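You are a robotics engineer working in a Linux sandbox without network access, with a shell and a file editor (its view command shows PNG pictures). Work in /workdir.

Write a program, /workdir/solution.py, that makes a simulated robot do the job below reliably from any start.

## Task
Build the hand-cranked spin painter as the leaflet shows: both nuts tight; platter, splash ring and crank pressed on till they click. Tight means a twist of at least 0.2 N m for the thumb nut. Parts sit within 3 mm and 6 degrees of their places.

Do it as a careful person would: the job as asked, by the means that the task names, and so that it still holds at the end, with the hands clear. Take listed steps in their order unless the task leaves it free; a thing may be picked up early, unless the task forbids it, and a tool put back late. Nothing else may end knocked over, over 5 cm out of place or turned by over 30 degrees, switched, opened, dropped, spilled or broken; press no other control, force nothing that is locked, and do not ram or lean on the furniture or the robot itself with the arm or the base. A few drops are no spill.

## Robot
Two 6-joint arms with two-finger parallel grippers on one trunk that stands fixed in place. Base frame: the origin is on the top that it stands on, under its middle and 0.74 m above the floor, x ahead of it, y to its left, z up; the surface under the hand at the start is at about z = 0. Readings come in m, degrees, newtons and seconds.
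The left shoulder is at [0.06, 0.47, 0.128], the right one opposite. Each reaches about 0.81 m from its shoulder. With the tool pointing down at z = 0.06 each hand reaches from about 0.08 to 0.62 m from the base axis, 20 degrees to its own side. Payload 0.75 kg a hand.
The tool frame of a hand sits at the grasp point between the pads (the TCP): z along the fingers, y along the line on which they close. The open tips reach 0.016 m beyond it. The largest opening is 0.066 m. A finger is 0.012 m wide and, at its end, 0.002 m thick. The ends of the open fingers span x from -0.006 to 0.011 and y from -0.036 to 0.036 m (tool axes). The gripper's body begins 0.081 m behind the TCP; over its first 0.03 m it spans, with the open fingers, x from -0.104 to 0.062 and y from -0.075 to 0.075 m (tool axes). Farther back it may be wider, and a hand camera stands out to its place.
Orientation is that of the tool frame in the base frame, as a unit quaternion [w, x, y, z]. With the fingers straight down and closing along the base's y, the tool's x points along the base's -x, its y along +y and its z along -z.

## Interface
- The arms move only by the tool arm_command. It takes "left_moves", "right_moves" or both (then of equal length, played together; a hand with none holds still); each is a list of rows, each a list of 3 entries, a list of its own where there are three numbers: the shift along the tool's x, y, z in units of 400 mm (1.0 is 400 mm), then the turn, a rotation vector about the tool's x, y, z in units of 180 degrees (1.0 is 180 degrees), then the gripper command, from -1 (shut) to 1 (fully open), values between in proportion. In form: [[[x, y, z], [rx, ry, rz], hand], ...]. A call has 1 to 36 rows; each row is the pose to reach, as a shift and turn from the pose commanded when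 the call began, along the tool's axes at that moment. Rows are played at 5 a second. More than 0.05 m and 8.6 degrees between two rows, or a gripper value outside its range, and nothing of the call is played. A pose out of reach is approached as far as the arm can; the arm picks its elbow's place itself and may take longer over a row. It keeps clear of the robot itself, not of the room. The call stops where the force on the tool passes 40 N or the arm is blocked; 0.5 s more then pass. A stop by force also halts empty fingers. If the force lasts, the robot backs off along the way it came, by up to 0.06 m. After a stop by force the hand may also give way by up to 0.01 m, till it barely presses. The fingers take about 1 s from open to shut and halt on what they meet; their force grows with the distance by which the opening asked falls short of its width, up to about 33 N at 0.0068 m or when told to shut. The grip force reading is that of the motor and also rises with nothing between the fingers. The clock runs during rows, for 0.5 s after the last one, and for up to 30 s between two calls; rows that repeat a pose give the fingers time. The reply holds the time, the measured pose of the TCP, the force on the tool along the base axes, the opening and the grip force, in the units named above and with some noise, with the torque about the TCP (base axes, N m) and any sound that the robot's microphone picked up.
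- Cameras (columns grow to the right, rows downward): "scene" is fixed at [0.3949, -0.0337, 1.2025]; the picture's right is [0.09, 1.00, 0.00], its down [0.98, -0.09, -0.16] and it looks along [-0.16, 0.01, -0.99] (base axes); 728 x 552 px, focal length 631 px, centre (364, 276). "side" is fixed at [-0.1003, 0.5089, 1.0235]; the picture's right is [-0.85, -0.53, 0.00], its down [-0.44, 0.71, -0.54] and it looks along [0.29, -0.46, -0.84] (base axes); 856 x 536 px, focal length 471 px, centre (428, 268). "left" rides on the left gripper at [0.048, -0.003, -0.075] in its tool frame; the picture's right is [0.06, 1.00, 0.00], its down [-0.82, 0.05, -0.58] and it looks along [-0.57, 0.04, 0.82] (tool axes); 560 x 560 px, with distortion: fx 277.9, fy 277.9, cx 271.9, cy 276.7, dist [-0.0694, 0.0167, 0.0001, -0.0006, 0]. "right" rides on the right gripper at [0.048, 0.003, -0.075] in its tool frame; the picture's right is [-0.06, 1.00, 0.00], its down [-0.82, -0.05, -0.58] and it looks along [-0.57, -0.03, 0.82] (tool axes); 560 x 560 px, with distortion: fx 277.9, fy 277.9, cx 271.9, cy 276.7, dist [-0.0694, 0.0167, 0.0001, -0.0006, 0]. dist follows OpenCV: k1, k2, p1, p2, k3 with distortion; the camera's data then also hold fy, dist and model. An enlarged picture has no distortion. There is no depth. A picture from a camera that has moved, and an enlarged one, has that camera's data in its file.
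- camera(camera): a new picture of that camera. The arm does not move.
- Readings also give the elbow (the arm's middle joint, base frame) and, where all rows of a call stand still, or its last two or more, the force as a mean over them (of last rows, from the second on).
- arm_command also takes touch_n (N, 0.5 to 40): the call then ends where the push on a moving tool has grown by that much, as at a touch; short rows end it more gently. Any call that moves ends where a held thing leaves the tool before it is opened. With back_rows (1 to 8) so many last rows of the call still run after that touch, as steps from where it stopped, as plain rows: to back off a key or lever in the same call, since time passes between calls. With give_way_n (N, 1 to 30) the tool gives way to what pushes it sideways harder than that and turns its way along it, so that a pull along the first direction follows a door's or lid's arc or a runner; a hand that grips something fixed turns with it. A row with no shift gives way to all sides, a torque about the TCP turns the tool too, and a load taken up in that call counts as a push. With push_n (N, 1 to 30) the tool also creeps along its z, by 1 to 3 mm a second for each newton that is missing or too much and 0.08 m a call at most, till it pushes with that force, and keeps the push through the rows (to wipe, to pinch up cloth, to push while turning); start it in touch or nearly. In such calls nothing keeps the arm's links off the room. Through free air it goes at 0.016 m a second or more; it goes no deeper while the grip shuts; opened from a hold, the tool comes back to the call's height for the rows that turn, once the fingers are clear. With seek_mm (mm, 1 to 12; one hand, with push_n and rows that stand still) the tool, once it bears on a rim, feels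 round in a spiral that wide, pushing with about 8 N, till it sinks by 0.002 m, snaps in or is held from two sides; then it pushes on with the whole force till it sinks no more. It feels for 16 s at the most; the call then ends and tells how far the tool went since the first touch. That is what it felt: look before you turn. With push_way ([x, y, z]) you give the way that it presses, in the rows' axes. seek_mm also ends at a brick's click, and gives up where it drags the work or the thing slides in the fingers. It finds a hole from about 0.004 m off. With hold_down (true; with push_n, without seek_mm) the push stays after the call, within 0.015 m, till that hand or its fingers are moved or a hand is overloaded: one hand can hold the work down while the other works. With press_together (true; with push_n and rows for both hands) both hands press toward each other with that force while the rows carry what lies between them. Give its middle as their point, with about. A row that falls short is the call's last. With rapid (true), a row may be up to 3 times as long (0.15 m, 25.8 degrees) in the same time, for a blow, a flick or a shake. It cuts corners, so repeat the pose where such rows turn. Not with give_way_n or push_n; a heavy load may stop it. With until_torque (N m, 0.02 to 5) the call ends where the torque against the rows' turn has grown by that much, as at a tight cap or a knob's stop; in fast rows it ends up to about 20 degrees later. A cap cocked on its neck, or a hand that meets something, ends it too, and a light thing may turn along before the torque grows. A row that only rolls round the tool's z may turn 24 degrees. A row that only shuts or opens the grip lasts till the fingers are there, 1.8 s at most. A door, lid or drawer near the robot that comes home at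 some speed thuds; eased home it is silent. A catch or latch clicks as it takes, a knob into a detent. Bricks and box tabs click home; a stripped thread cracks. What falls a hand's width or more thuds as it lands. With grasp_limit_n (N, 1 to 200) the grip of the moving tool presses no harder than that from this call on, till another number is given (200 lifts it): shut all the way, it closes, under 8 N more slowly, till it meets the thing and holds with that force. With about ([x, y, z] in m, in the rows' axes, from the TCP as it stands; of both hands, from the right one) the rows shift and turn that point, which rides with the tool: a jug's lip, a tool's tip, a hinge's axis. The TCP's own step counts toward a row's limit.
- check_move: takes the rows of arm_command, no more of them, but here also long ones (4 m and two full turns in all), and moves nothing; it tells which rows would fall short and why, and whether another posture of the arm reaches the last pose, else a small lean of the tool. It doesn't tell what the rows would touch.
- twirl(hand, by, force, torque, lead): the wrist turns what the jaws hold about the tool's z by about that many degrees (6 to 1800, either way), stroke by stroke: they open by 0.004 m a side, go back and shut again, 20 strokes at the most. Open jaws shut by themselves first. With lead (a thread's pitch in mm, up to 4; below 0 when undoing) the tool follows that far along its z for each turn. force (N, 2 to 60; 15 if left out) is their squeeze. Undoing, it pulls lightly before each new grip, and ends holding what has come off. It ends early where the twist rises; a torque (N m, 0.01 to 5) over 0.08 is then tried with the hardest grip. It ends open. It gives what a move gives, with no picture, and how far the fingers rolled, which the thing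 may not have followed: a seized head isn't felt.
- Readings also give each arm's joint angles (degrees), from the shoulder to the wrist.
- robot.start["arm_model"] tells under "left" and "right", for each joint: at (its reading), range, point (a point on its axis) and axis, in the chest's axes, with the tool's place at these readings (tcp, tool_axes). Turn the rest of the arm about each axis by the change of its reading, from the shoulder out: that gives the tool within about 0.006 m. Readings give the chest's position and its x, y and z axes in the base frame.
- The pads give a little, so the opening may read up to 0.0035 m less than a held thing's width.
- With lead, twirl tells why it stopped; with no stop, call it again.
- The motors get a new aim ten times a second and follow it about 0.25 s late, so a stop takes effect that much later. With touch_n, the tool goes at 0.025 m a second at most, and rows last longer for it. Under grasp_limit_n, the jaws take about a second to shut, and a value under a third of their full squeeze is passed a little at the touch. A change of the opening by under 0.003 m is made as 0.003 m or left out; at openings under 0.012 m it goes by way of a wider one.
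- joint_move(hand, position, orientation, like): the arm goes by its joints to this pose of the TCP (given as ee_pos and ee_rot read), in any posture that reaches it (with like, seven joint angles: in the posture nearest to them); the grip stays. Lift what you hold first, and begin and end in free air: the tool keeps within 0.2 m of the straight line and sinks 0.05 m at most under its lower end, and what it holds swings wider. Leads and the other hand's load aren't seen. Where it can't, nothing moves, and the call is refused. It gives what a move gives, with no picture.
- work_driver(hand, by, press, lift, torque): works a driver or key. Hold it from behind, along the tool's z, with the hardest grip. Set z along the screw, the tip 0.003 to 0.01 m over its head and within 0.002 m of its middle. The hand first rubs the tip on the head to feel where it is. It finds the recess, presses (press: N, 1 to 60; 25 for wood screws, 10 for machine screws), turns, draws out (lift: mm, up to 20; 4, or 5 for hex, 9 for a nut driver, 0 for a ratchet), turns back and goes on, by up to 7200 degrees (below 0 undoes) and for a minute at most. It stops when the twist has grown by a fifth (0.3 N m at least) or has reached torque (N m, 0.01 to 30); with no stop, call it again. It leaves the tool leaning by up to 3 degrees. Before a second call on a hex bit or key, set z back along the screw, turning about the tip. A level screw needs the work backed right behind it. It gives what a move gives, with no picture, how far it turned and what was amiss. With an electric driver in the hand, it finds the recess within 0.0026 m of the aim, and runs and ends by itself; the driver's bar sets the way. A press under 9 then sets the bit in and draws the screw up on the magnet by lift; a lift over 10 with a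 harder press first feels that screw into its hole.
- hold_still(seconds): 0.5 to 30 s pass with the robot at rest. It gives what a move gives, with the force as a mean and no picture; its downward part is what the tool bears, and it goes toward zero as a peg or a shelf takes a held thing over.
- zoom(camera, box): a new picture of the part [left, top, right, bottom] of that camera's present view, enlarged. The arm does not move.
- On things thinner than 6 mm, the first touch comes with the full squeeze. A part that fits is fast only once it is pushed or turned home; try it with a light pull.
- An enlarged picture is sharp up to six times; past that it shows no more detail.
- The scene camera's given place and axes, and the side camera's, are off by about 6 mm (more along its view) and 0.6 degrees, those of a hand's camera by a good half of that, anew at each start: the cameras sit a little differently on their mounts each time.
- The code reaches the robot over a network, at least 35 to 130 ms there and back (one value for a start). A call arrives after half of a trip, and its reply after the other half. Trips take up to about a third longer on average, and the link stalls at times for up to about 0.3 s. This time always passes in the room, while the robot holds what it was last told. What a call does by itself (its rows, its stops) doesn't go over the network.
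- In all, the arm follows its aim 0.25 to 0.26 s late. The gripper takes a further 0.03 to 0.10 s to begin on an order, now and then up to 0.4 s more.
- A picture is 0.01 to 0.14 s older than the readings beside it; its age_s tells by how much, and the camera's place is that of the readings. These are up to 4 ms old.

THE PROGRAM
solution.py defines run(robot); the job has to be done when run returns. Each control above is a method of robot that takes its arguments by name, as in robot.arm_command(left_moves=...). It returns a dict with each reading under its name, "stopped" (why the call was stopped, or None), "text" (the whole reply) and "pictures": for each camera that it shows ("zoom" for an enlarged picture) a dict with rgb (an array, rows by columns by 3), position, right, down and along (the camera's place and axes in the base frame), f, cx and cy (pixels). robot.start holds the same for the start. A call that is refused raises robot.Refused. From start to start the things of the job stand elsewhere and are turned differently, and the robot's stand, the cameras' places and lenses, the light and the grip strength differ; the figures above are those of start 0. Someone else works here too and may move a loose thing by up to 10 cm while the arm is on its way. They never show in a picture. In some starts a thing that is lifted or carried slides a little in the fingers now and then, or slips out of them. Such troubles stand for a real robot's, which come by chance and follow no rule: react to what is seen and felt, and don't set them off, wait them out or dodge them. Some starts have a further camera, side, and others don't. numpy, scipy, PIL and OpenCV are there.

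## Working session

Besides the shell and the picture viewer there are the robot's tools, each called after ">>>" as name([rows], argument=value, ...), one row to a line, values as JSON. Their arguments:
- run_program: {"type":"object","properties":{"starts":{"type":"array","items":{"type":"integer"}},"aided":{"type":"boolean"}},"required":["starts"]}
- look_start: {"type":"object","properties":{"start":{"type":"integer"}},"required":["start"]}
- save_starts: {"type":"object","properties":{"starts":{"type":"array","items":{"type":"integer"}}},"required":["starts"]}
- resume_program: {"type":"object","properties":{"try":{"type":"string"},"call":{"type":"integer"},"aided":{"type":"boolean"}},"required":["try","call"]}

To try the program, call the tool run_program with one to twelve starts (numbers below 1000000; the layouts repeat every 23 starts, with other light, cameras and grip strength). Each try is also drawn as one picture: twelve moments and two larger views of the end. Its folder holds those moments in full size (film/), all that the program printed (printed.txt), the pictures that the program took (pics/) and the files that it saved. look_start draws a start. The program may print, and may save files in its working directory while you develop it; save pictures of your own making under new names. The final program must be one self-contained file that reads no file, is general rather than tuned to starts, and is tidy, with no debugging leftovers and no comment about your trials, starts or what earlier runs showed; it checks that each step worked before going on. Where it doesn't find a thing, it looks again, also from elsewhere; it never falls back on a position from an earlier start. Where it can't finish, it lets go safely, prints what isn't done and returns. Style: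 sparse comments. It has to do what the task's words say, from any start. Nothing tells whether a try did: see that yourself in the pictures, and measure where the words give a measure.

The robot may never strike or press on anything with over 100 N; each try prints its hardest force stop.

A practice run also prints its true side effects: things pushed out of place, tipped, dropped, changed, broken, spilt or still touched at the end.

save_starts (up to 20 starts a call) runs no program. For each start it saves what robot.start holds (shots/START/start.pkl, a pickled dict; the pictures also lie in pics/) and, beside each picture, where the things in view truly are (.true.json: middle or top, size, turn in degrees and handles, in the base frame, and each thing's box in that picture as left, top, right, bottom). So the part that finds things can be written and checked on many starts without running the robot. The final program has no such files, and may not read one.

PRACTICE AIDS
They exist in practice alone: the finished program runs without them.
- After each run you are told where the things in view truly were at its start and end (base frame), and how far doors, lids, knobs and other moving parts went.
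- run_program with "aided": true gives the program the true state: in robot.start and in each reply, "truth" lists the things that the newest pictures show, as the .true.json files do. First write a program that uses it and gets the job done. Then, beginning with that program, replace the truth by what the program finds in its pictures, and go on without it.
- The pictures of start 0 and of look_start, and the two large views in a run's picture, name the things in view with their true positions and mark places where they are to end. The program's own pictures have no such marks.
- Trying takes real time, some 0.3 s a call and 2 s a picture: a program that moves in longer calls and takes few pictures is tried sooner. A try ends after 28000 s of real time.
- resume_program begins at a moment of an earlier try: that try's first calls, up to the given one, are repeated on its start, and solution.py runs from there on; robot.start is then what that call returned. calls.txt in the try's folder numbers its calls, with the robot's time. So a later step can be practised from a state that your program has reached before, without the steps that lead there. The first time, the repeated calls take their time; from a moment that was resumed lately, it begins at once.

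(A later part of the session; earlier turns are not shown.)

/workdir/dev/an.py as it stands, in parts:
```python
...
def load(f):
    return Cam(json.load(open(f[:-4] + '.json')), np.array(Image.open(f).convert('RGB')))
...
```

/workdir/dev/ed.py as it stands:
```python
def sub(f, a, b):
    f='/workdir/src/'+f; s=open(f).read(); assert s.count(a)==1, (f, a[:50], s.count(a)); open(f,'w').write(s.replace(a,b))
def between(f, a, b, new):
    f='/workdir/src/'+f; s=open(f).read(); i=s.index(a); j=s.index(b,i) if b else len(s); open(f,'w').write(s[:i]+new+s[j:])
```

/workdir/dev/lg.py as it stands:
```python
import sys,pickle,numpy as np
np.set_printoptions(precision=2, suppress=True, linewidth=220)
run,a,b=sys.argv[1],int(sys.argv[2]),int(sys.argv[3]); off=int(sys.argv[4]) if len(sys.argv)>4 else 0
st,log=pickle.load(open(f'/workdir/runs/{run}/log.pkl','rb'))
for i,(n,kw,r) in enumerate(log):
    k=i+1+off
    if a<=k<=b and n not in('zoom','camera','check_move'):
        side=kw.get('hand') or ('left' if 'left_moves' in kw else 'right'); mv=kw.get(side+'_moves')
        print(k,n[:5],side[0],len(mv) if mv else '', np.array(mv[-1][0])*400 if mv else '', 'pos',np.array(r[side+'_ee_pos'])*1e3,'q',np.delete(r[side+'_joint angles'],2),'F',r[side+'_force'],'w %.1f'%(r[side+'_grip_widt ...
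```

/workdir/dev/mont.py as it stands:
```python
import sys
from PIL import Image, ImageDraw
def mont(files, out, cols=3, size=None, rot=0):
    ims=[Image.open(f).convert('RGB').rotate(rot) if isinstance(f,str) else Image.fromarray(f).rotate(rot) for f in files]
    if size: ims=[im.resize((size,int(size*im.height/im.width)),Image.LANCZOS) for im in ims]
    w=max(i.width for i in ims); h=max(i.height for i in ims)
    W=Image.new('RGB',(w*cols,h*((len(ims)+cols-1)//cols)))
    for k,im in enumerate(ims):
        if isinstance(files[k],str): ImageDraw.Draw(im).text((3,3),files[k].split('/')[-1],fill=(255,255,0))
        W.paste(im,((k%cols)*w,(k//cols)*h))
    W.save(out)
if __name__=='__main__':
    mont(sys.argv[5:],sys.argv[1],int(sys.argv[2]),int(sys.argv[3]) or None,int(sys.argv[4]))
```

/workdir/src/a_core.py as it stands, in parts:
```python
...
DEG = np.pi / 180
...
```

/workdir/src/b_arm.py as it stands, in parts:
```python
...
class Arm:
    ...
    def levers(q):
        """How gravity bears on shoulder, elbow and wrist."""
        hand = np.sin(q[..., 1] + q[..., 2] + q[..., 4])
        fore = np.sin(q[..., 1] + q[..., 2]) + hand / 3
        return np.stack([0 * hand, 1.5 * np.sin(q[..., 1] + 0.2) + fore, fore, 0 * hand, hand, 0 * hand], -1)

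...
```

>>> run_program(starts=[2,3], aided=true)

```text
start 2: the program ran to its end; ended at 561 s after 589 calls; force stops 0; side effects: spin spacer1 is still touched; picture: runs/039_start2/film.png
truly, at the start (base frame, m): spinner base middle [0.297, 0.025, 0.038], turned -89.0 degrees; axle collar middle [0.209, -0.299, 0.004], turned 65.0 degrees; axle collar middle [0.235, -0.372, 0.004], turned -33.0 degrees; axle collar middle [0.51, -0.325, 0.004], turned -143.0 degrees; large gear middle [0.393, -0.219, 0.026], turned -90.0 degrees; medium gear middle [0.341, -0.34, 0.013], turned -40.0 degrees; small gear middle [0.412, -0.427, 0.03], turned -13.0 degrees; bridge plate middle [0.143, -0.071, 0.009], turned 87.0 degrees; long spacer middle [0.52, -0.242, 0.018], turned 147.0 degrees; washer middle [0.479, -0.052, 0.014], turned -103.0 degrees; long spacer middle [0.307, -0.221, 0.018], turned 155.0 degrees; washer middle [0.467, -0.103, 0.014], turned -103.0 degrees; splash tub middle [0.077, 0.198, 0.028], turned 11.0 degrees; small blank canvas middle [0.533, 0.376, 0.009], turned 131.0 degrees; thumb nut middle [0.215, 0.276, 0.007], turned -123.0 degrees; thumb nut middle [0.477, 0.051, 0.007], turned 28.0 degrees
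truly, at the end (base frame, m): spinner base middle [0.296, 0.025, 0.038], turned -89.0 degrees; axle collar middle [0.294, 0.084, 0.022], turned -96.0 degrees; large gear middle [0.298, -0.042, 0.052], turned -40.0 degrees; medium gear middle [0.296, 0.039, 0.039], turned 78.0 degrees; small gear middle [0.295, 0.084, 0.056], turned 44.0 degrees; bridge plate middle [0.143, -0.071, 0.009], turned 87.0 degrees; long spacer middle [0.293, 0.17, 0.036], turned 75.0 degrees; washer middle [0.479, -0.052, 0.014], turned -103.0 degrees; long spacer middle [0.299, -0.12, 0.079], turned 173.0 degrees; washer middle [0.467, -0.103, 0.014], turned -103.0 degrees; splash tub middle [0.077, 0.198, 0.028], turned 11.0 degrees; small blank canvas middle [0.533, 0.376, 0.009], turned 131.0 degrees; thumb nut middle [0.215, 0.276, 0.007], turned -123.0 degrees; thumb nut middle [0.477, 0.051, 0.007], turned 28.0 degrees; platter middle [0.204, 0.498, 0.013], turned -91.0 degrees; splash ring middle [0.405, 0.306, 0.012], turned -2.0 degrees
7 ous shape after 1 dimensions. The detected shape was (6,) + inhomogeneous part.

start 3: the program ran to its end; ended at 576 s after 553 calls; force stops 0; side effects: spin spacer1 is still touched; picture: runs/039_start3/film.png
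truly, at the start (base frame, m): spinner base middle [0.286, -0.021, 0.038], turned -86.0 degrees; axle collar middle [0.095, -0.028, 0.004], turned -151.0 degrees; axle collar middle [0.048, -0.274, 0.004], turned 37.0 degrees; axle collar middle [0.424, -0.422, 0.004], turned 44.0 degrees; large gear middle [0.464, -0.244, 0.026], turned 6.0 degrees; medium gear middle [0.203, -0.428, 0.013], turned -153.0 degrees; small gear middle [0.317, -0.322, 0.03], turned -19.0 degrees; bridge plate middle [0.414, 0.018, 0.02], turned -94.0 degrees; long spacer middle [0.252, -0.271, 0.018], turned 84.0 degrees; washer middle [0.503, -0.095, 0.014], turned -101.0 degrees; long spacer middle [0.345, -0.252, 0.018], turned 57.0 degrees; washer middle [0.493, -0.146, 0.014], turned -101.0 degrees; splash tub middle [0.249, 0.232, 0.028], turned -90.0 degrees; small blank canvas middle [0.398, 0.429, 0.009], turned 12.0 degrees; thumb nut middle [0.572, 0.355, 0.007], turned 76.0 degrees; thumb nut middle [0.155, 0.103, 0.007], turned -72.0 degrees
truly, at the end (base frame, m): spinner base middle [0.285, -0.021, 0.038], turned -86.0 degrees; axle collar middle [0.284, -0.008, 0.022], turned -130.0 degrees; axle collar middle [0.281, 0.038, 0.022], turned 134.0 degrees; large gear middle [0.29, -0.088, 0.052], turned -23.0 degrees; medium gear middle [0.284, -0.008, 0.039], turned -93.0 degrees; small gear middle [0.281, 0.038, 0.056], turned 95.0 degrees; bridge plate middle [0.414, 0.018, 0.02], turned -94.0 degrees; long spacer middle [0.252, -0.271, 0.018], turned 84.0 degrees; washer middle [0.503, -0.095, 0.014], turned -101.0 degrees; long spacer middle [0.275, 0.124, 0.079], turned -177.0 degrees; washer middle [0.493, -0.146, 0.014], turned -101.0 degrees; splash tub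 middle [0.249, 0.232, 0.028], turned -90.0 degrees; small blank canvas middle [0.398, 0.429, 0.009], turned 12.0 degrees; thumb nut middle [0.572, 0.355, 0.007], turned 76.0 degrees; thumb nut middle [0.155, 0.103, 0.007], turned -72.0 degrees; platter middle [0.278, 0.453, 0.013], turned -34.0 degrees
6 ous shape after 1 dimensions. The detected shape was (6,) + inhomogeneous part.
```

```bash
cd /workdir; for s in 2 3; do echo == $s; grep -E '====|TROUBLE|peck|check|heard|sunk|wiggled' runs/039_start$s/dbg.txt | cut -c1-170; tail -22 runs/039_start$s/dbg.txt | cut -c1-200; done
```

```text
== 2
 156 ==== seat 0 axle collar real 309 clock 174.4
 190 peck [0. 0.] (0.01 -0.63 28.64 | 1.14 -0.41 0.64) -0.1 [3.7 8.7 4.6]
 205 peck [0.  0.5] (0.30 0.94 29.63 | 0.93 -0.38 0.41) 0.8 [4.5 9.5 4.9]
 221 peck [-1.    0.25] (-0.19 -0.53 24.13 | 0.82 -0.45 0.34) -4.7 [4.6 8.7 0.8]
 229 sunk 1.0 (-0.45 -0.60 0.85 | 1.37 -0.75 0.42) 0.1 [1.6 3.6 4.4]
 233 check axle collar (-0.55 0.02 0.89 | 0.00 0.00 -0.00) 0.84 1.00 excess 0.9
 233 ==== seat 1 axle collar real 394 clock 237.8
 265 peck [0. 0.] (0.41 0.18 29.35 | 1.07 -0.50 0.85) 0.6 [4.9 8.5 5.6]
 279 peck [-0.75 -0.25] (-0.73 0.00 29.54 | 0.95 -0.50 0.04) 0.7 [4.7 8.4 6.2]
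 296 peck [ 0.25 -1.  ] (1.01 -1.02 25.98 | 1.21 -0.88 -0.07) -2.8 [ 5.2  7.3 -1.1]
 304 sunk 1.0 (0.53 -0.77 1.51 | 1.32 -0.50 -0.01) 0.8 [-2.7 -6.1  0.7]
 308 check axle collar (-0.06 0.36 0.95 | 0.00 0.00 -0.00) 0.87 1.00 excess 0.9
 308 ==== seat 2 axle collar real 484 clock 302.1
 348 peck [0. 0.] (-0.11 -0.42 24.08 | -0.86 0.50 0.20) -4.7 [-3.6 -6.   0.8]
 356 sunk 1.0 (-0.27 -0.42 0.73 | -0.08 0.07 0.13) -0.3 [1.9 0.5 6.5]
 360 check axle collar (-0.40 -0.40 0.53 | 0.00 0.00 -0.00) 0.83 1.00 excess 0.5
 360 ==== seat 3 small gear real 546 clock 347.6
 390 peck [0. 0.] (0.19 -0.48 16.48 | 0.37 -0.12 -0.69) -4.4 [3.5 7.7 1.9]
 395 sunk 1.0 (0.20 -0.76 0.63 | 0.15 0.04 0.05) -0.3 [4.  8.4 2.3]
 399 check small gear (-0.03 0.38 0.30 | 0.00 0.00 13.42) 0.72 1.00 excess 0.3
 399 ==== seat 4 medium gear real 597 clock 385.0
 431 peck [0. 0.] (0.38 -0.30 16.39 | 0.93 -0.35 0.60) -4.1 [4.4 7.8 0.2]
 436 sunk 1.0 (0.91 -0.65 0.64 | 1.27 -0.53 0.53) 0.4 [5.7 9.3 1.9]
 440 check medium gear (0.21 0.13 0.17 | 0.00 0.00 0.25) 0.89 0.42 excess 0.2
 440 ==== seat 5 large gear real 659 clock 423.0
 470 peck [0. 0.] (0.23 -0.54 16.84 | -0.43 0.10 0.32) -3.8 [ 3.   4.9 -0.3]
 476 sunk 1.0 (0.39 -0.73 0.88 | -0.23 -0.03 0.33) 0.1 [ 2.6  2.9 -0.1]
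 480 check large gear (-0.21 -0.34 0.53 | 0.06 -0.09 0.32) 0.83 0.65 excess 0.6
 480 ==== seat 6 long spacer real 716 clock 456.3
 529 peck [0. 0.] (0.99 -0.49 58.42 | 0.24 0.09 0.17) 0.5 [ 3.3 -3.5  4.2]
 540 peck [-0.25  0.25] (-0.28 0.86 53.14 | 0.11 0.02 0.21) -4.8 [ 1.3 -1.1  0.5]
 554 sunk 1.0 (-0.75 1.02 1.54 | -0.08 -0.20 0.45) 0.6 [ 0.6 -1.4  2.7]
 558 check long spacer (-0.22 0.42 0.40 | 0.00 0.00 -0.00) 0.85 1.00 excess 0.4
 558 ==== seat 7 long spacer real 798 clock 533.9
 585 peck [0. 0.] (-0.26 -0.28 53.06 | -0.18 0.03 0.88) -4.9 [2.5 1.  2.2]
 589 sunk 1.0 (-0.04 -0.04 43.49 | 0.02 -0.13 0.88) 42.5 [ 0.9 -0.9 10.7]
    return self.fit(seat)
           ~~~~~~~~^^^^^^
  File "solution.py", line 1899, in fit
    self.bring(seat, part)
    ~~~~~~~~~~^^^^^^^^^^^^
  File "solution.py", line 1882, in bring
    self.sink(goal, MM + max(0.0, 2 * MM - plan.grip.place[2]))
    ~~~~~~~~~^^^^^^^^^^^^^^^^^^^^^^^^^^^^^^^^^^^^^^^^^^^^^^^^^^
  File "solution.py", line 1682, in sink
    self.wiggle(goal, size)
    ~~~~~~~~~~~^^^^^^^^^^^^
  File "solution.py", line 1676, in wiggle
    arm.play(arm.lead(q, 0) + arm.give(self.hold, -4.5 * UP))
             ~~~~~~~~^^^^^^
  File "solution.py", line 398, in lead
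    return q + np.sign(way) * self.friction(q) - self.levers(q) * (0, 0.68, 0.73, 0, 0, 0) * DEG
                              ~~~~~~~~~~~~~^^^
  File "solution.py", line 395, in friction
    return np.array([0.3, 0.33 + 0.21 * self.levers(q)[1], 0.55, 0.07, 0.1, 0.2]) * DEG
           ~~~~~~~~^^^^^^^^^^^^^^^^^^^^^^^^^^^^^^^^^^^^^^^^^^^^^^^^^^^^^^^^^^^^^^
ValueError: setting an array element with a sequence. The requested array has an inhomogeneous shape after 1 dimensions. The detected shape was (6,) + inhomogeneous part.

== 3
 159 ==== seat 0 axle collar real 324 clock 191.0
 186 peck [0. 0.] (0.23 -0.14 24.68 | 1.17 -0.44 0.13) -4.1 [4.5 9.5 0.6]
 194 sunk 1.0 (0.06 -0.13 1.35 | 1.69 -0.96 0.15) 0.7 [2.5 2.9 3.5]
 198 check axle collar (-0.38 -0.25 0.82 | 0.00 0.00 -0.00) 0.86 1.00 excess 0.8
 198 ==== seat 1 axle collar real 374 clock 231.0
 231 peck [0. 0.] (-0.62 0.17 24.78 | -0.46 -0.04 0.52) -4.1 [ 3.8 -6.9  1.3]
 240 sunk 1.0 (-0.18 -0.25 0.34 | -0.58 -0.37 0.46) -0.5 [ 2.9 -4.2  0.7]
 244 check axle collar (-0.20 -0.51 0.34 | 0.00 0.00 0.00) 0.90 1.00 excess 0.3
 244 ==== seat 2 axle collar real 424 clock 278.2
 361 peck [0. 0.] (0.06 -0.67 23.90 | -0.56 0.31 -0.36) -5.0 [2.5 3.4 1.5]
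 368 sunk 1.0 (-0.13 -0.69 0.72 | 0.04 -0.10 -0.39) -0.3 [1.1 1.5 1.6]
 372 check axle collar (-0.11 -0.95 0.79 | 0.00 0.00 -0.00) 0.89 1.00 excess 0.8
 372 ==== seat 3 small gear real 616 clock 387.8
 408 peck [0. 0.] (0.38 0.39 16.11 | 0.85 -0.33 -0.14) -4.6 [ 5.7 11.2  0.6]
 416 sunk 1.0 (0.35 0.81 -0.40 | 1.52 -0.51 -0.67) -0.9 [4.4 7.3 4.2]
 420 check small gear (0.04 -0.07 0.33 | 0.00 0.00 0.08) 0.71 0.96 excess 0.3
 420 ==== seat 4 medium gear real 674 clock 435.9
 449 peck [0. 0.] (0.39 -0.06 16.34 | 1.28 -0.37 0.55) -3.9 [0.9 3.5 1.4]
 456 sunk 1.0 (0.39 0.27 1.57 | 1.99 -0.65 0.51) 1.7 [0.5 3.6 5.1]
 460 check medium gear (-0.26 -0.33 0.36 | 0.00 0.00 0.18) 0.84 0.88 excess 0.4
 460 ==== seat 5 large gear real 728 clock 476.8
 489 peck [0. 0.] (0.01 -0.12 16.78 | 0.21 -0.45 -0.18) -3.8 [1.8 0.7 1.8]
 494 sunk 1.0 (0.02 0.09 1.07 | 0.24 -0.43 -0.17) 0.5 [0.8 1.7 1.5]
 498 check large gear (-0.21 -0.33 0.49 | 0.03 0.02 -0.32) 0.71 0.98 excess 0.5
 498 ==== seat 6 long spacer real 778 clock 511.8
 549 peck [0. 0.] (0.04 0.44 52.99 | -0.09 -0.21 0.43) -5.0 [ 0.5 -1.5  1.2]
 553 sunk 1.0 (0.41 0.35 42.70 | -0.18 -0.21 0.46) 41.8 [-0.1 -0.8  7.6]
    return self.fit(seat)
           ~~~~~~~~^^^^^^
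  File "solution.py", line 1899, in fit
    self.bring(seat, part)
    ~~~~~~~~~~^^^^^^^^^^^^
  File "solution.py", line 1882, in bring
    self.sink(goal, MM + max(0.0, 2 * MM - plan.grip.place[2]))
    ~~~~~~~~~^^^^^^^^^^^^^^^^^^^^^^^^^^^^^^^^^^^^^^^^^^^^^^^^^^
  File "solution.py", line 1682, in sink
    self.wiggle(goal, size)
    ~~~~~~~~~~~^^^^^^^^^^^^
  File "solution.py", line 1676, in wiggle
    arm.play(arm.lead(q, 0) + arm.give(self.hold, -4.5 * UP))
             ~~~~~~~~^^^^^^
  File "solution.py", line 398, in lead
    return q + np.sign(way) * self.friction(q) - self.levers(q) * (0, 0.68, 0.73, 0, 0, 0) * DEG
                              ~~~~~~~~~~~~~^^^
  File "solution.py", line 395, in friction
    return np.array([0.3, 0.33 + 0.21 * self.levers(q)[1], 0.55, 0.07, 0.1, 0.2]) * DEG
           ~~~~~~~~^^^^^^^^^^^^^^^^^^^^^^^^^^^^^^^^^^^^^^^^^^^^^^^^^^^^^^^^^^^^^^
ValueError: setting an array element with a sequence. The requested array has an inhomogeneous shape after 1 dimensions. The detected shape was (6,) + inhomogeneous part.
```

```bash
cd /workdir; python dev/lg.py 039_start2 515 560 | cut -c1-170; python dev/lg.py 039_start2 575 590 | cut -c1-170;  python dev/lg.py 039_start3 540 554 | cut -c1-170
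```

```text
515 arm_c l 3 [ 0. -0.  0.] pos [81.8 78.9 35.6] q [ 87.8  16.5 106.6  -2.4  57.6  89.7] F [0.2, 0.7, 1.4] w 20.8 
516 arm_c l 5 [ -5.38  -7.85 -47.07] pos [83.5 75.7 73.1] q [ 87.7  14.5 101.3  -2.3  66.4  89.2] F [-0.6, 0.0, -3.2] w 20.8 
518 arm_c l 11 [-216.39   95.    -40.45] pos [296.9 167.5 133.8] q [53.3  7.1 99.3 -2.8 73.5 -4.1] F [-0.1, -1.4, 2.1] w 20.8 
521 arm_c l 1 [-8.09 -5.56  3.86] pos [294.9 162.8 124.2] q [53.9  8.7 99.1 -2.7 73.1 -3.6] F [-2.7, 4.1, -0.7] w 20.8 
522 arm_c l 1 [6.6  5.36 3.99] pos [297.  166.  119.8] q [53.3  8.8 99.9 -2.6 72.3 -4.2] F [2.5, -3.5, 1.3] w 20.8 
523 arm_c l 1 [ 0.22 -0.92  4.47] pos [297.2 166.2 117. ] q [ 53.3   8.8 100.5  -2.6  71.5  -4.3] F [2.1, -3.7, 1.5] w 20.8 
524 arm_c l 1 [ 0.5  -0.21  3.44] pos [296.9 166.7 114.7] q [ 53.3   8.8 101.   -2.6  70.9  -4.3] F [1.8, -3.0, 1.0] w 20.8 
525 arm_c l 1 [-2.77 -0.26  1.52] pos [297.2 166.4 114.6] q [ 53.3   8.8 101.   -2.6  70.8  -4.3] F [-0.5, 0.0, 0.6] w 20.8 
526 arm_c l 1 [-1.13 -0.28 -0.58] pos [297.3 166.3 113.4] q [ 53.2   8.9 101.   -2.6  70.8  -4.3] F [-1.7, 3.2, -0.7] w 20.8 
527 arm_c l 1 [-1.5  -0.95  1.54] pos [297.3 166.3 112.4] q [ 53.2   9.1 100.9  -2.6  70.8  -4.3] F [-2.0, 2.8, 0.0] w 20.8 
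528 arm_c l 1 [ 5.32 -2.11  1.22] pos [297.5 166.  111.9] q [ 53.3   9.  101.2  -2.6  70.3  -4.2] F [3.3, -3.5, 4.2] w 20.8 
530 arm_c l 2 [ -5.47   2.41 -17.15] pos [297.2 166.6 121.9] q [53.3  9.  99.2 -2.6 73.5 -4.2] F [-1.0, 1.7, -2.2] w 20.8 
533 arm_c l 1 [ 4.31 -1.02  5.7 ] pos [297.4 166.  119.8] q [53.3  9.  99.6 -2.6 72.6 -4.2] F [3.3, -5.3, 0.1] w 20.8 
534 arm_c l 1 [ 0.43 -0.1   3.4 ] pos [297.1 166.3 117.6] q [ 53.3   9.  100.2  -2.5  72.   -4.2] F [4.3, -4.4, 1.1] w 20.8 
535 arm_c l 1 [ 0.36 -0.16  2.95] pos [296.7 167.  114.7] q [ 53.3   8.9 100.7  -2.5  71.4  -4.2] F [3.4, -4.4, 0.7] w 20.8 
536 arm_c l 1 [ 0.07 -0.53  2.22] pos [296.5 166.9 112.9] q [ 53.3   8.9 101.1  -2.5  70.9  -4.2] F [3.0, -3.8, 1.1] w 20.8 
537 arm_c l 1 [ 0.23 -0.34  3.81] pos [296.3 167.  110.6] q [ 53.3   8.9 101.5  -2.5  70.2  -4.2] F [2.3, -2.6, 1.4] w 20.8 
538 arm_c l 1 [ 0.19 -0.27  3.82] pos [296.1 167.2 108.1] q [ 53.3   8.9 102.1  -2.5  69.5  -4.2] F [1.9, -1.9, 2.3] w 20.8 
539 arm_c l 1 [ 0.01 -0.16  1.99] pos [296.2 167.4 106.6] q [ 53.3   8.9 102.4  -2.5  69.1  -4.2] F [1.3, -1.1, 0.5] w 20.8 
541 arm_c l 1 [ 0.46 -0.21  4.49] pos [296.1 167.4 104.2] q [ 53.3   8.9 102.9  -2.5  68.3  -4.1] F [1.6, -1.4, 2.3] w 20.8 
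542 arm_c l 1 [ 0.42 -0.13  4.25] pos [295.6 167.7  99.6] q [ 53.3   9.2 103.4  -2.5  67.5  -4.1] F [0.8, -0.5, 2.9] w 20.8 
543 arm_c l 1 [-0.08  0.28  4.27] pos [296.1 166.9  95.1] q [ 53.3   9.7 103.7  -2.5  66.7  -4.1] F [0.4, -0.9, 2.3] w 20.8 
544 arm_c l 1 [0.5  0.14 4.01] pos [295.9 167.   90.9] q [ 53.3  10.  104.2  -2.5  66.   -4.1] F [0.5, -0.9, 1.5] w 20.8 
545 arm_c l 1 [0.32 0.12 4.01] pos [295.6 167.   87.2] q [ 53.3  10.2 104.7  -2.6  65.2  -4.1] F [0.8, -1.2, 2.5] w 20.8 
546 arm_c l 1 [0.32 2.68 4.12] pos [296.  167.9  83.6] q [ 53.2  10.4 105.1  -2.6  64.6  -4.1] F [0.7, -1.1, 2.8] w 20.8 
547 arm_c l 1 [-0.44 -0.74  3.97] pos [296.2 167.6  79.2] q [ 53.2  10.8 105.5  -2.6  63.8  -4.1] F [0.7, -0.9, 1.7] w 20.8 
548 arm_c l 1 [-0.44 -3.53  3.97] pos [296.3 167.5  74.8] q [ 53.2  11.2 105.9  -2.6  63.   -3.9] F [0.8, -0.9, 1.4] w 20.8 
549 arm_c l 1 [ 0.01 -0.78  4.22] pos [296.  167.1  70.1] q [ 53.3  11.6 106.2  -2.6  62.3  -3.8] F [1.3, -0.9, 2.5] w 20.8 
550 arm_c l 1 [-0.06 -0.29  3.99] pos [295.7 166.7  66.8] q [ 53.3  11.9 106.5  -2.6  61.6  -3.7] F [1.2, -1.0, 2.1] w 20.8 
551 arm_c l 1 [0.27 0.47 4.02] pos [295.4 167.1  62.7] q [ 53.4  12.2 106.9  -2.7  60.9  -3.7] F [1.6, -0.7, 2.3] w 20.8 
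552 arm_c l 1 [-0.19  0.05  4.01] pos [295.9 166.6  58.5] q [ 53.4  12.8 107.1  -2.7  60.3  -3.7] F [1.5, -0.1, 2.2] w 20.8 
553 arm_c l 1 [0.59 0.08 4.13] pos [295.2 167.3  55. ] q [ 53.4  12.9 107.7  -2.7  59.5  -3.7] F [0.6, -1.4, 2.7] w 20.8 
555 arm_c l 2 [0. 0. 0.] pos [295.6 167.9  52.9] q [ 53.4  13.1 107.8  -2.9  59.3  -3.6] F [1.0, -1.2, 1.8] w 33.7 
556 arm_c l 8 [ -7.53   8.49 -91.2 ] pos [298.  165.4 132.8] q [53.4  8.9 97.2 -2.8 75.9 -4.4] F [-1.3, 0.1, -3.3] w 33.7 
559 arm_c l 10 [191.57 185.35 -91.62] pos [357.9 419.7 241.2] q [ 11.1 -11.   99.7  -2.2  91.1  12.1] F [5.0, -0.2, 2.9] w 65.7 
560 arm_c r 11 [ 69.45 285.07 114.76] pos [ 298.4 -119.8  139. ] q [54.6 15.2 87.   2.5 79.5 -3. ] F [-2.7, -4.3, -1.5] w 34.0 
577 arm_c r 1 [-0.78 -6.1   8.79] pos [ 303.6 -122.3  127.9] q [53.9 15.2 89.2  2.5 76.3 -4.5] F [-1.0, 0.6, 0.8] w 19.5 
578 arm_c r 1 [-4.09  5.18  0.32] pos [ 302.7 -121.7  123.2] q [54.  15.8 89.2  2.5 76.3 -4.5] F [-2.7, -4.2, -1.5] w 19.5 
579 arm_c r 1 [4.14 0.89 2.21] pos [ 302.1 -121.   120.1] q [54.1 16.  89.6  2.5 75.7 -4.4] F [2.2, 3.3, 0.2] w 19.5 
580 arm_c r 1 [ 1.22 -0.61  0.92] pos [ 300.8 -122.8  117. ] q [54.1 16.  90.2  2.5 75.3 -4.4] F [3.0, 3.6, -0.1] w 19.5 
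581 arm_c r 1 [-0.43  0.41  3.74] pos [ 301.1 -122.2  115.9] q [54.1 15.9 90.5  2.5 74.9 -4.4] F [2.4, 2.9, 0.8] w 19.5 
582 arm_c r 1 [ 0.23 -0.04  3.2 ] pos [ 300.5 -122.3  113.6] q [54.2 15.9 90.9  2.5 74.3 -4.4] F [2.4, 3.0, 2.3] w 19.5 
583 arm_c r 1 [-0.01 -0.88  3.79] pos [ 300.9 -122.4  111.4] q [54.2 15.9 91.3  2.4 73.7 -4.4] F [2.1, 1.4, 0.7] w 19.5 
584 arm_c r 1 [ 0.18 -0.26  3.44] pos [ 300.5 -122.7  108.2] q [54.2 15.9 92.   2.4 72.9 -4.4] F [2.5, 1.0, 2.2] w 19.5 
586 arm_c r 1 [ 0.2  -0.65  5.48] pos [ 300.5 -123.1  104.2] q [54.2 15.9 92.8  2.4 71.8 -4.4] F [1.8, 0.9, 1.3] w 19.5 
587 arm_c r 1 [-0.2   0.18  4.01] pos [ 300.7 -122.5   99.7] q [54.2 16.4 93.   2.4 71.2 -4.4] F [-0.4, 0.2, 1.7] w 19.5 
588 arm_c r 1 [ 0.43 -0.35  4.36] pos [ 300.7 -122.6   98.6] q [54.2 16.4 93.2  2.4 70.9 -4.4] F [0.9, -0.9, 10.7] w 19.5 
541 arm_c l 1 [-0.78 -5.62  8.26] pos [274.9 112.5 128.5] q [59.3 11.9 93.9 -0.8 71.9  4.3] F [0.6, -0.3, 2.0] w 20.4 
542 arm_c l 1 [ 0.76 -0.27  5.6 ] pos [274.7 112.1 122. ] q [59.4 12.3 94.5 -0.8 70.8  4.3] F [1.2, -0.7, 1.7] w 20.4 
543 arm_c l 1 [0.96 0.68 2.51] pos [273.9 113.  119.1] q [59.5 12.3 95.1 -0.9 70.4  4.5] F [0.7, -0.9, 2.0] w 20.4 
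544 arm_c l 1 [-0.08  4.15  2.5 ] pos [274.1 112.7 117.3] q [59.5 12.5 95.3 -0.9 70.   4.5] F [-0.1, -0.7, 2.4] w 20.4 
545 arm_c l 1 [0.84 1.04 1.55] pos [274.1 113.4 115.6] q [59.5 12.5 95.6 -0.9 69.8  4.5] F [0.0, -1.1, 2.2] w 20.4 
546 arm_c l 1 [0.51 0.67 2.81] pos [274.1 114.5 112.1] q [59.4 12.6 96.1 -0.9 69.2  4.4] F [-1.1, -0.4, 1.4] w 20.4 
547 arm_c l 1 [-0.44 -0.16  2.97] pos [274.9 114.  110. ] q [59.3 12.8 96.3 -0.9 68.7  4.3] F [-0.6, -1.9, 2.5] w 20.4 
548 arm_c l 1 [ 0.29 -0.32  1.15] pos [274.4 114.4 108.3] q [59.3 12.8 96.6 -0.9 68.4  4.3] F [0.5, -1.5, 1.2] w 20.4 
550 arm_c l 1 [-0.01 -0.18  4.  ] pos [274.8 114.5 104.7] q [59.3 13.  97.  -0.9 67.7  4.3] F [0.5, -0.7, 2.3] w 20.4 
551 arm_c l 1 [ 0.13 -0.31  4.  ] pos [274.8 114.1 100.2] q [59.3 13.3 97.4 -0.9 67.1  4.3] F [0.3, -1.4, 2.2] w 20.4 
552 arm_c l 1 [ 0.4  -0.41  3.98] pos [274.7 114.3  98. ] q [59.3 13.4 97.8 -0.9 66.5  4.3] F [-0.1, -0.8, 7.6] w 20.4 
```

```bash
cd /workdir/dev; cat lib.py; python - <<'E'
from ed import *
sub('b_arm.py', """        return np.array([0.3, 0.33 + 0.21 * self.levers(q)[1], 0.55, 0.07, 0.1, 0.2]) * DEG
""", """        return ((0.3, 0.33, 0.55, 0.07, 0.1, 0.2) + self.levers(q) * (0, 0.21, 0, 0, 0, 0)) * DEG
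""")
import pickle
st,log=pickle.load(open('/workdir/runs/039_start2/log.pkl','rb'))
print(st.keys())
for n in (586,587,588): print(log[n][0], {k:v for k,v in log[n][1].items()}, {k:v for k,v in log[n][2].items() if k!='text'})
t=pickle.load(open('/workdir/runs/039_start2/truths.pkl','rb')); print(len(t), t[-1] if t else None)
E
ls ../runs/039_start2 | head -30
```

```text
import sys, glob, json, pickle, os
from PIL import Image
for _f in sorted(glob.glob('/workdir/src/*.py')): exec(compile(open(_f).read(), _f, 'exec'))
np.set_printoptions(precision=2, suppress=True, linewidth=220)
def loadpic(f, source=None):
    d = json.load(open(f[:-4] + '.json')); d['rgb'] = np.array(Image.open(f).convert('RGB')); return d
class FakeRobot:
    def __init__(s, run):
        s.start, s.log = pickle.load(open(run + '/log.pkl', 'rb'))
        s.start['pictures'] = {f.split('_')[-1][:-4]: loadpic(f) for f in glob.glob(run + '/pics/000_*.png')}
def picfiles(run):
    return [f for f in sorted(glob.glob(run + '/pics/*.png'), key=lambda f: int(f.split('/')[-1].split('_')[0])) if not f.split('/')[-1].startswith('000_')]
from mont import mont
def unpack(d):
    p = Picture.__new__(Picture); p.__dict__.update(d); return p
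def loadviews(run):
    out, arms = pickle.load(open(run + '/views.pkl', 'rb'))
    return [(n, unpack(d)) for n, d in out], arms
def replay(run, n=None):
    """pictures of a run, in order, with joints"""
    rb = FakeRobot(run); arms = {s: Arm(rb, s) for s in ('left', 'right')}; fs = iter(picfiles(run)); out = []; last = rb.start
    for i, (name, kw, r) in enumerate(rb.log):
        if name in ('camera', 'zoom'):
            p = Picture(loadpic(next(fs)), kw['camera']); p.call = i + 1
            if p.source in arms:
                a = arms[p.source]; p.joints = a.solve(p.given @ inv(a.mount)); p.masks = placed(fingers(last[p.source + '_grip_width']), inv(a.mount))
            out.append(p)
            if n and len(out) >= n: break
        else: last = r
    return rb, arms, out
def overlay(p,solids,others=(),scale=1,col=(0,255,255),im=None):
    if im is None: im=cv2.resize(p.rgb,None,fx=scale,fy=scale,interpolation=cv2.INTER_CUBIC)
    pts,_=outline(list(solids),p,others)
    for u in p.project(pts): cv2.circle(im,tuple(np.round(((u+.5)*scale-.5)*16).astype(int)),13,col,-1,cv2.LINE_AA,4)
    return im
KINDS=[*KIT,WASHER_REST,BRIDGE_REST]
dbg=print
KN={k.name:k for k in KINDS}; KN['spinner base']=BASE
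def truth_pose(t):
    return flat(t['centre'][0],t['centre'][1],t['foot_top_z'][0],t['yaw']*DEG)
def loadpics(run):
    out=[]
    for d in pickle.load(open(run+'/pics.pkl','rb')):
        p=unpack(d); p.masks=getattr(p,'masks',[]); out.append(p)
    return out
def crop(p,at,r,size=200):
    uv=p.project(np.array(at)); h=p.f*r/norm(np.array(at)-p.eye); s=size/(2*h)
    return cv2.warpAffine(p.rgb,np.float32([[s,0,size/2-s*uv[0]],[0,s,size/2-s*uv[1]]]),(size,size),flags=cv2.INTER_CUBIC)
def label(im,t):
    im=im.copy(); cv2.putText(im,t,(2,12),0,0.42,(0,0,0),3); cv2.putText(im,t,(2,12),0,0.42,(255,255,0),1); return im
def show(run,kind,T,r=None):
    ims=[]
    for k,p in enumerate(loadpics(run)):
        if in_sight(p,T[None,:3,3].copy(),[])[0]:
            U,sc=judge(kind,T,p,0.008); pts=np.concatenate([apply(U@s.at,s.core) for s in kind.coloured])
            t=np.median(sample(p.tones,p.project(pts)),0)-p.table
            ims.append(label(crop(p,T[:3,3],r or kind.radius*1.8),'%d %.2f %.2f|%.1f %.2f %.2f'%(k,sc,colour_share(kind,U,p),t.mean(),t[0]-t[1],t[1]-t[2])))
    return ims
exec(open('/workdir/dev/devwrap.py').read().split('_pic_init')[0]); dbg=print
def picfile(run, call):
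    return None
def loadfits(run):
    run='/workdir/runs/'+run
    fits=loads(open(run+'/fits.pkl','rb').read()); files=picfiles(run)
    npic=max(f['picture'].no for f in fits)
    log=pickle.load(open(run+'/log.pkl','rb'))[1]; total=sum(n in('camera','zoom') for n,_,_ in log)
    for f in fits:
        p=f['picture']
        if p.rgb is None:
            p.file=files[len(files)-total+p.no-1]; p.rgb=np.array(Image.open(p.file).convert('RGB')); p.__dict__.pop('tones',None)
    return fits
def viewfits(run, ids, out='v/f.png', cols=3, size=500, plain=False):
    fits=loadfits(run); ims=[]
    for i in ids:
        f=fits[i]; p=f['picture']; sc=size/p.rgb.shape[1]
        im=cv2.resize(p.rgb,None,fx=sc,fy=sc,interpolation=cv2.INTER_AREA if sc<1 else cv2.INTER_CUBIC)
        if not plain: im=overlay(p,placed(f['solids'],f['out'][0]),f['others'],sc,im=im)
        ims.append(label(im,'%d %s %.2f'%(i,f['by'][0],f['out'][1])))
    mont(ims,'/workdir/'+out,min(cols,len(ims)))
def loadck(run, tag):
    return loads(open(sorted(glob.glob(f'/workdir/runs/{run}/ck_{tag}_*.pkl'))[0],'rb').read())
def plot(series, title='', xr=(-1,1), yr=(-2,2), size=(380,300)):
    im=np.full((size[1],size[0],3),255,np.uint8); X=lambda x:int((x-xr[0])/(xr[1]-xr[0])*size[0]); Y=lambda y:int((yr[1]-y)/(yr[1]-yr[0])*size[1])
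    for k in np.linspace(0,1,5):
        x=xr[0]+k*(xr[1]-xr[0]); y=yr[0]+k*(yr[1]-yr[0]); cv2.line(im,(X(x),0),(X(x),size[1]),(200,)*3); cv2.line(im,(0,Y(y)),(size[0],Y(y)),(200,)*3)
    for (xs,ys),col in zip(series,((255,0,0),(0,0,255),(0,160,0),(200,130,0),(0,0,0),(200,0,200))):
        for x,y in zip(xs,ys): cv2.circle(im,(X(np.clip(x,*xr)),Y(np.clip(y,*yr))),2,col,-1)
    cv2.putText(im,f'{title} x{xr} y{yr}',(3,12),0,0.4,(0,0,0)); return im
class Knob(Round): pass
dict_keys(['stopped', 'text', 'time', 'left_ee_pos', 'left_ee_rot', 'left_force', 'left_ft_torque', 'left_grip_width', 'left_grasp_force', 'left_joint angles', 'left_elbow', 'right_ee_pos', 'right_ee_rot', 'right_force', 'right_ft_torque', 'right_grip_width', 'right_grasp_force', 'right_joint angles', 'right_elbow', 'chest position', 'chest axes', 'truth', 'arm_model'])
arm_command {'right_moves': [[[-0.0005057742947713571, 0.00045894944109003966, 0.010031251787763207], [-4.84945141426057e-18, -5.57092031384311e-18, 1.1467806626975104e-17], -1.0]]} {'stopped': None, 'time': 560.2, 'left_ee_pos': [0.3555, 0.4203, 0.2406], 'left_ee_rot': [0.004, -0.011, 1.0, 0.018], 'left_force': [0.4, -0.1, 0.5], 'left_ft_torque': [0.03, -0.04, -0.07], 'left_grip_width': 0.0657, 'left_grasp_force': 0.0, 'left_joint angles': [11.0, -11.3, 0.0, 100.1, -2.2, 91.3, 12.2], 'left_elbow': [0.0602, 0.4699, 0.4341], 'right_ee_pos': [0.3007, -0.1225, 0.0997], 'right_ee_rot': [-0.013, -0.482, 0.876, 0.016], 'right_force': [-0.4, 0.2, 1.7], 'right_ft_torque': [-0.06, 0.02, 0.02], 'right_grip_width': 0.0195, 'right_grasp_force': 33.0, 'right_joint angles': [54.2, 16.4, 0.0, 93.0, 2.4, 71.2, -4.4], 'right_elbow': [0.1428, -0.3549, 0.3988], "right joints allow a turn about the tool's z of": [180.0, -170.0], 'chest position': [-0.0001, 0.0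, 0.1281], 'chest axes': [[1.0, 0.0, 0.0], [0.0, 1.0, 0.0], [0.0, 0.0, 1.0]]}
arm_command {'right_moves': [[[0.0010644132278542565, -0.0008839776184470238, 0.01090579237115797], [-9.93607727847257e-18, -6.070293836232726e-18, 2.5954433872090672e-18], -1.0]]} {'stopped': None, 'time': 561.0, 'left_ee_pos': [0.3555, 0.4203, 0.2406], 'left_ee_rot': [0.004, -0.011, 1.0, 0.018], 'left_force': [2.1, -1.0, -0.3], 'left_ft_torque': [0.0, -0.01, -0.06], 'left_grip_width': 0.0657, 'left_grasp_force': 0.0, 'left_joint angles': [11.0, -11.3, 0.0, 100.1, -2.2, 91.3, 12.2], 'left_elbow': [0.0602, 0.4699, 0.4341], 'right_ee_pos': [0.3007, -0.1226, 0.0986], 'right_ee_rot': [-0.013, -0.482, 0.876, 0.016], 'right_force': [0.9, -0.9, 10.7], 'right_ft_torque': [-0.25, 0.06, 0.08], 'right_grip_width': 0.0195, 'right_grasp_force': 32.6, 'right_joint angles': [54.2, 16.4, 0.0, 93.2, 2.4, 70.9, -4.4], 'right_elbow': [0.1428, -0.3549, 0.3988], "right joints allow a turn about the tool's z of": [180.0, -170.0], 'chest position': [-0.0001, 0.0, 0.1281], 'chest axes': [[1.0, 0.0, 0.0001], [0.0, 1.0, 0.0], [-0.0001, 0.0, 1.0]]}
zoom {'camera': 'right', 'box': [191, 158, 355, 322]} {'stopped': None, '3.35 times; it has an f, cx and cy of its own': ''}
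186 (589, 186, [{'name': 'spinner base', 'centre': [0.296, 0.025, 0.038], 'size': [0.33, 0.125, 0.076], 'yaw': -89.0, 'tilt': 0, 'foot_top_z': [0.0, 0.076]}, {'name': 'axle collar', 'centre': [0.297, -0.042, 0.022], 'size': [0.02, 0.02, 0.008], 'yaw': 83.0, 'tilt': 0, 'foot_top_z': [0.018, 0.026]}, {'name': 'axle collar', 'centre': [0.296, 0.039, 0.022], 'size': [0.02, 0.02, 0.008], 'yaw': 70.0, 'tilt': 0, 'foot_top_z': [0.018, 0.026]}, {'name': 'axle collar', 'centre': [0.294, 0.084, 0.022], 'size': [0.02, 0.02, 0.008], 'yaw': -96.0, 'tilt': 0, 'foot_top_z': [0.018, 0.026]}, {'name': 'large gear', 'centre': [0.298, -0.042, 0.052], 'size': [0.104, 0.104, 0.052], 'yaw': -40.0, 'tilt': 0, 'foot_top_z': [0.026, 0.078]}, {'name': 'medium gear', 'centre': [0.296, 0.039, 0.039], 'size': [0.064, 0.064, 0.026], 'yaw': 78.0, 'tilt': 0, 'foot_top_z': [0.026, 0.052]}, {'name': 'small gear', 'centre': [0.295, 0.084, 0.056], 'size': [0.034, 0.034, 0.06], 'yaw': 44.0, 'tilt': 0, 'foot_top_z': [0.026, 0.086]}, {'name': 'bridge plate', 'centre': [0.143, -0.071, 0.009], 'size': [0.326, 0.048, 0.017], 'yaw': 87.0, 'tilt': 0, 'foot_top_z': [0.0, 0.017]}, {'name': 'long spacer', 'centre': [0.293, 0.17, 0.036], 'size': [0.022, 0.022, 0.035], 'yaw': 75.0, 'tilt': 0, 'foot_top_z': [0.018, 0.053]}, {'name': 'washer', 'centre': [0.479, -0.052, 0.014], 'size': [0.024, 0.024, 0.002], 'yaw': -103.0, 'tilt': 0, 'foot_top_z': [0.013, 0.015]}, {'name': 'long spacer', 'centre': [0.299, -0.12, 0.079], 'size': [0.022, 0.022, 0.035], 'yaw': 173.0, 'tilt': 0, 'foot_top_z': [0.061, 0.096]}, {'name': 'washer', 'centre': [0.467, -0.103, 0.014], 'size': [0.024, 0.024, 0.002], 'yaw': -103.0, 'tilt': 0, 'foot_top_z': [0.013, 0.015]}, {'name': 'splash tub', 'centre': [0.077, 0.198, 0.028], 'size': [0.124, 0.124,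 0.056], 'yaw': 11.0, 'tilt': 0, 'foot_top_z': [0.0, 0.056]}, {'name': 'small blank canvas', 'centre': [0.533, 0.376, 0.009], 'size': [0.05, 0.05, 0.018], 'yaw': 131.0, 'tilt': 0, 'foot_top_z': [0.0, 0.018]}, {'name': 'thumb nut', 'centre': [0.215, 0.276, 0.007], 'size': [0.027, 0.027, 0.013], 'yaw': -123.0, 'tilt': 0, 'foot_top_z': [0.0, 0.013]}, {'name': 'thumb nut', 'centre': [0.477, 0.051, 0.007], 'size': [0.027, 0.027, 0.013], 'yaw': 28.0, 'tilt': 0, 'foot_top_z': [0.0, 0.013]}])
calls.txt
ck_0_156.pkl
ck_1_233.pkl
ck_2_308.pkl
ck_3_360.pkl
ck_4_399.pkl
ck_5_440.pkl
ck_6_480.pkl
ck_7_558.pkl
ck_x_589.pkl
dbg.txt
film
film.png
fits.pkl
log.pkl
pics
printed.txt
solution.py
truths.pkl
```

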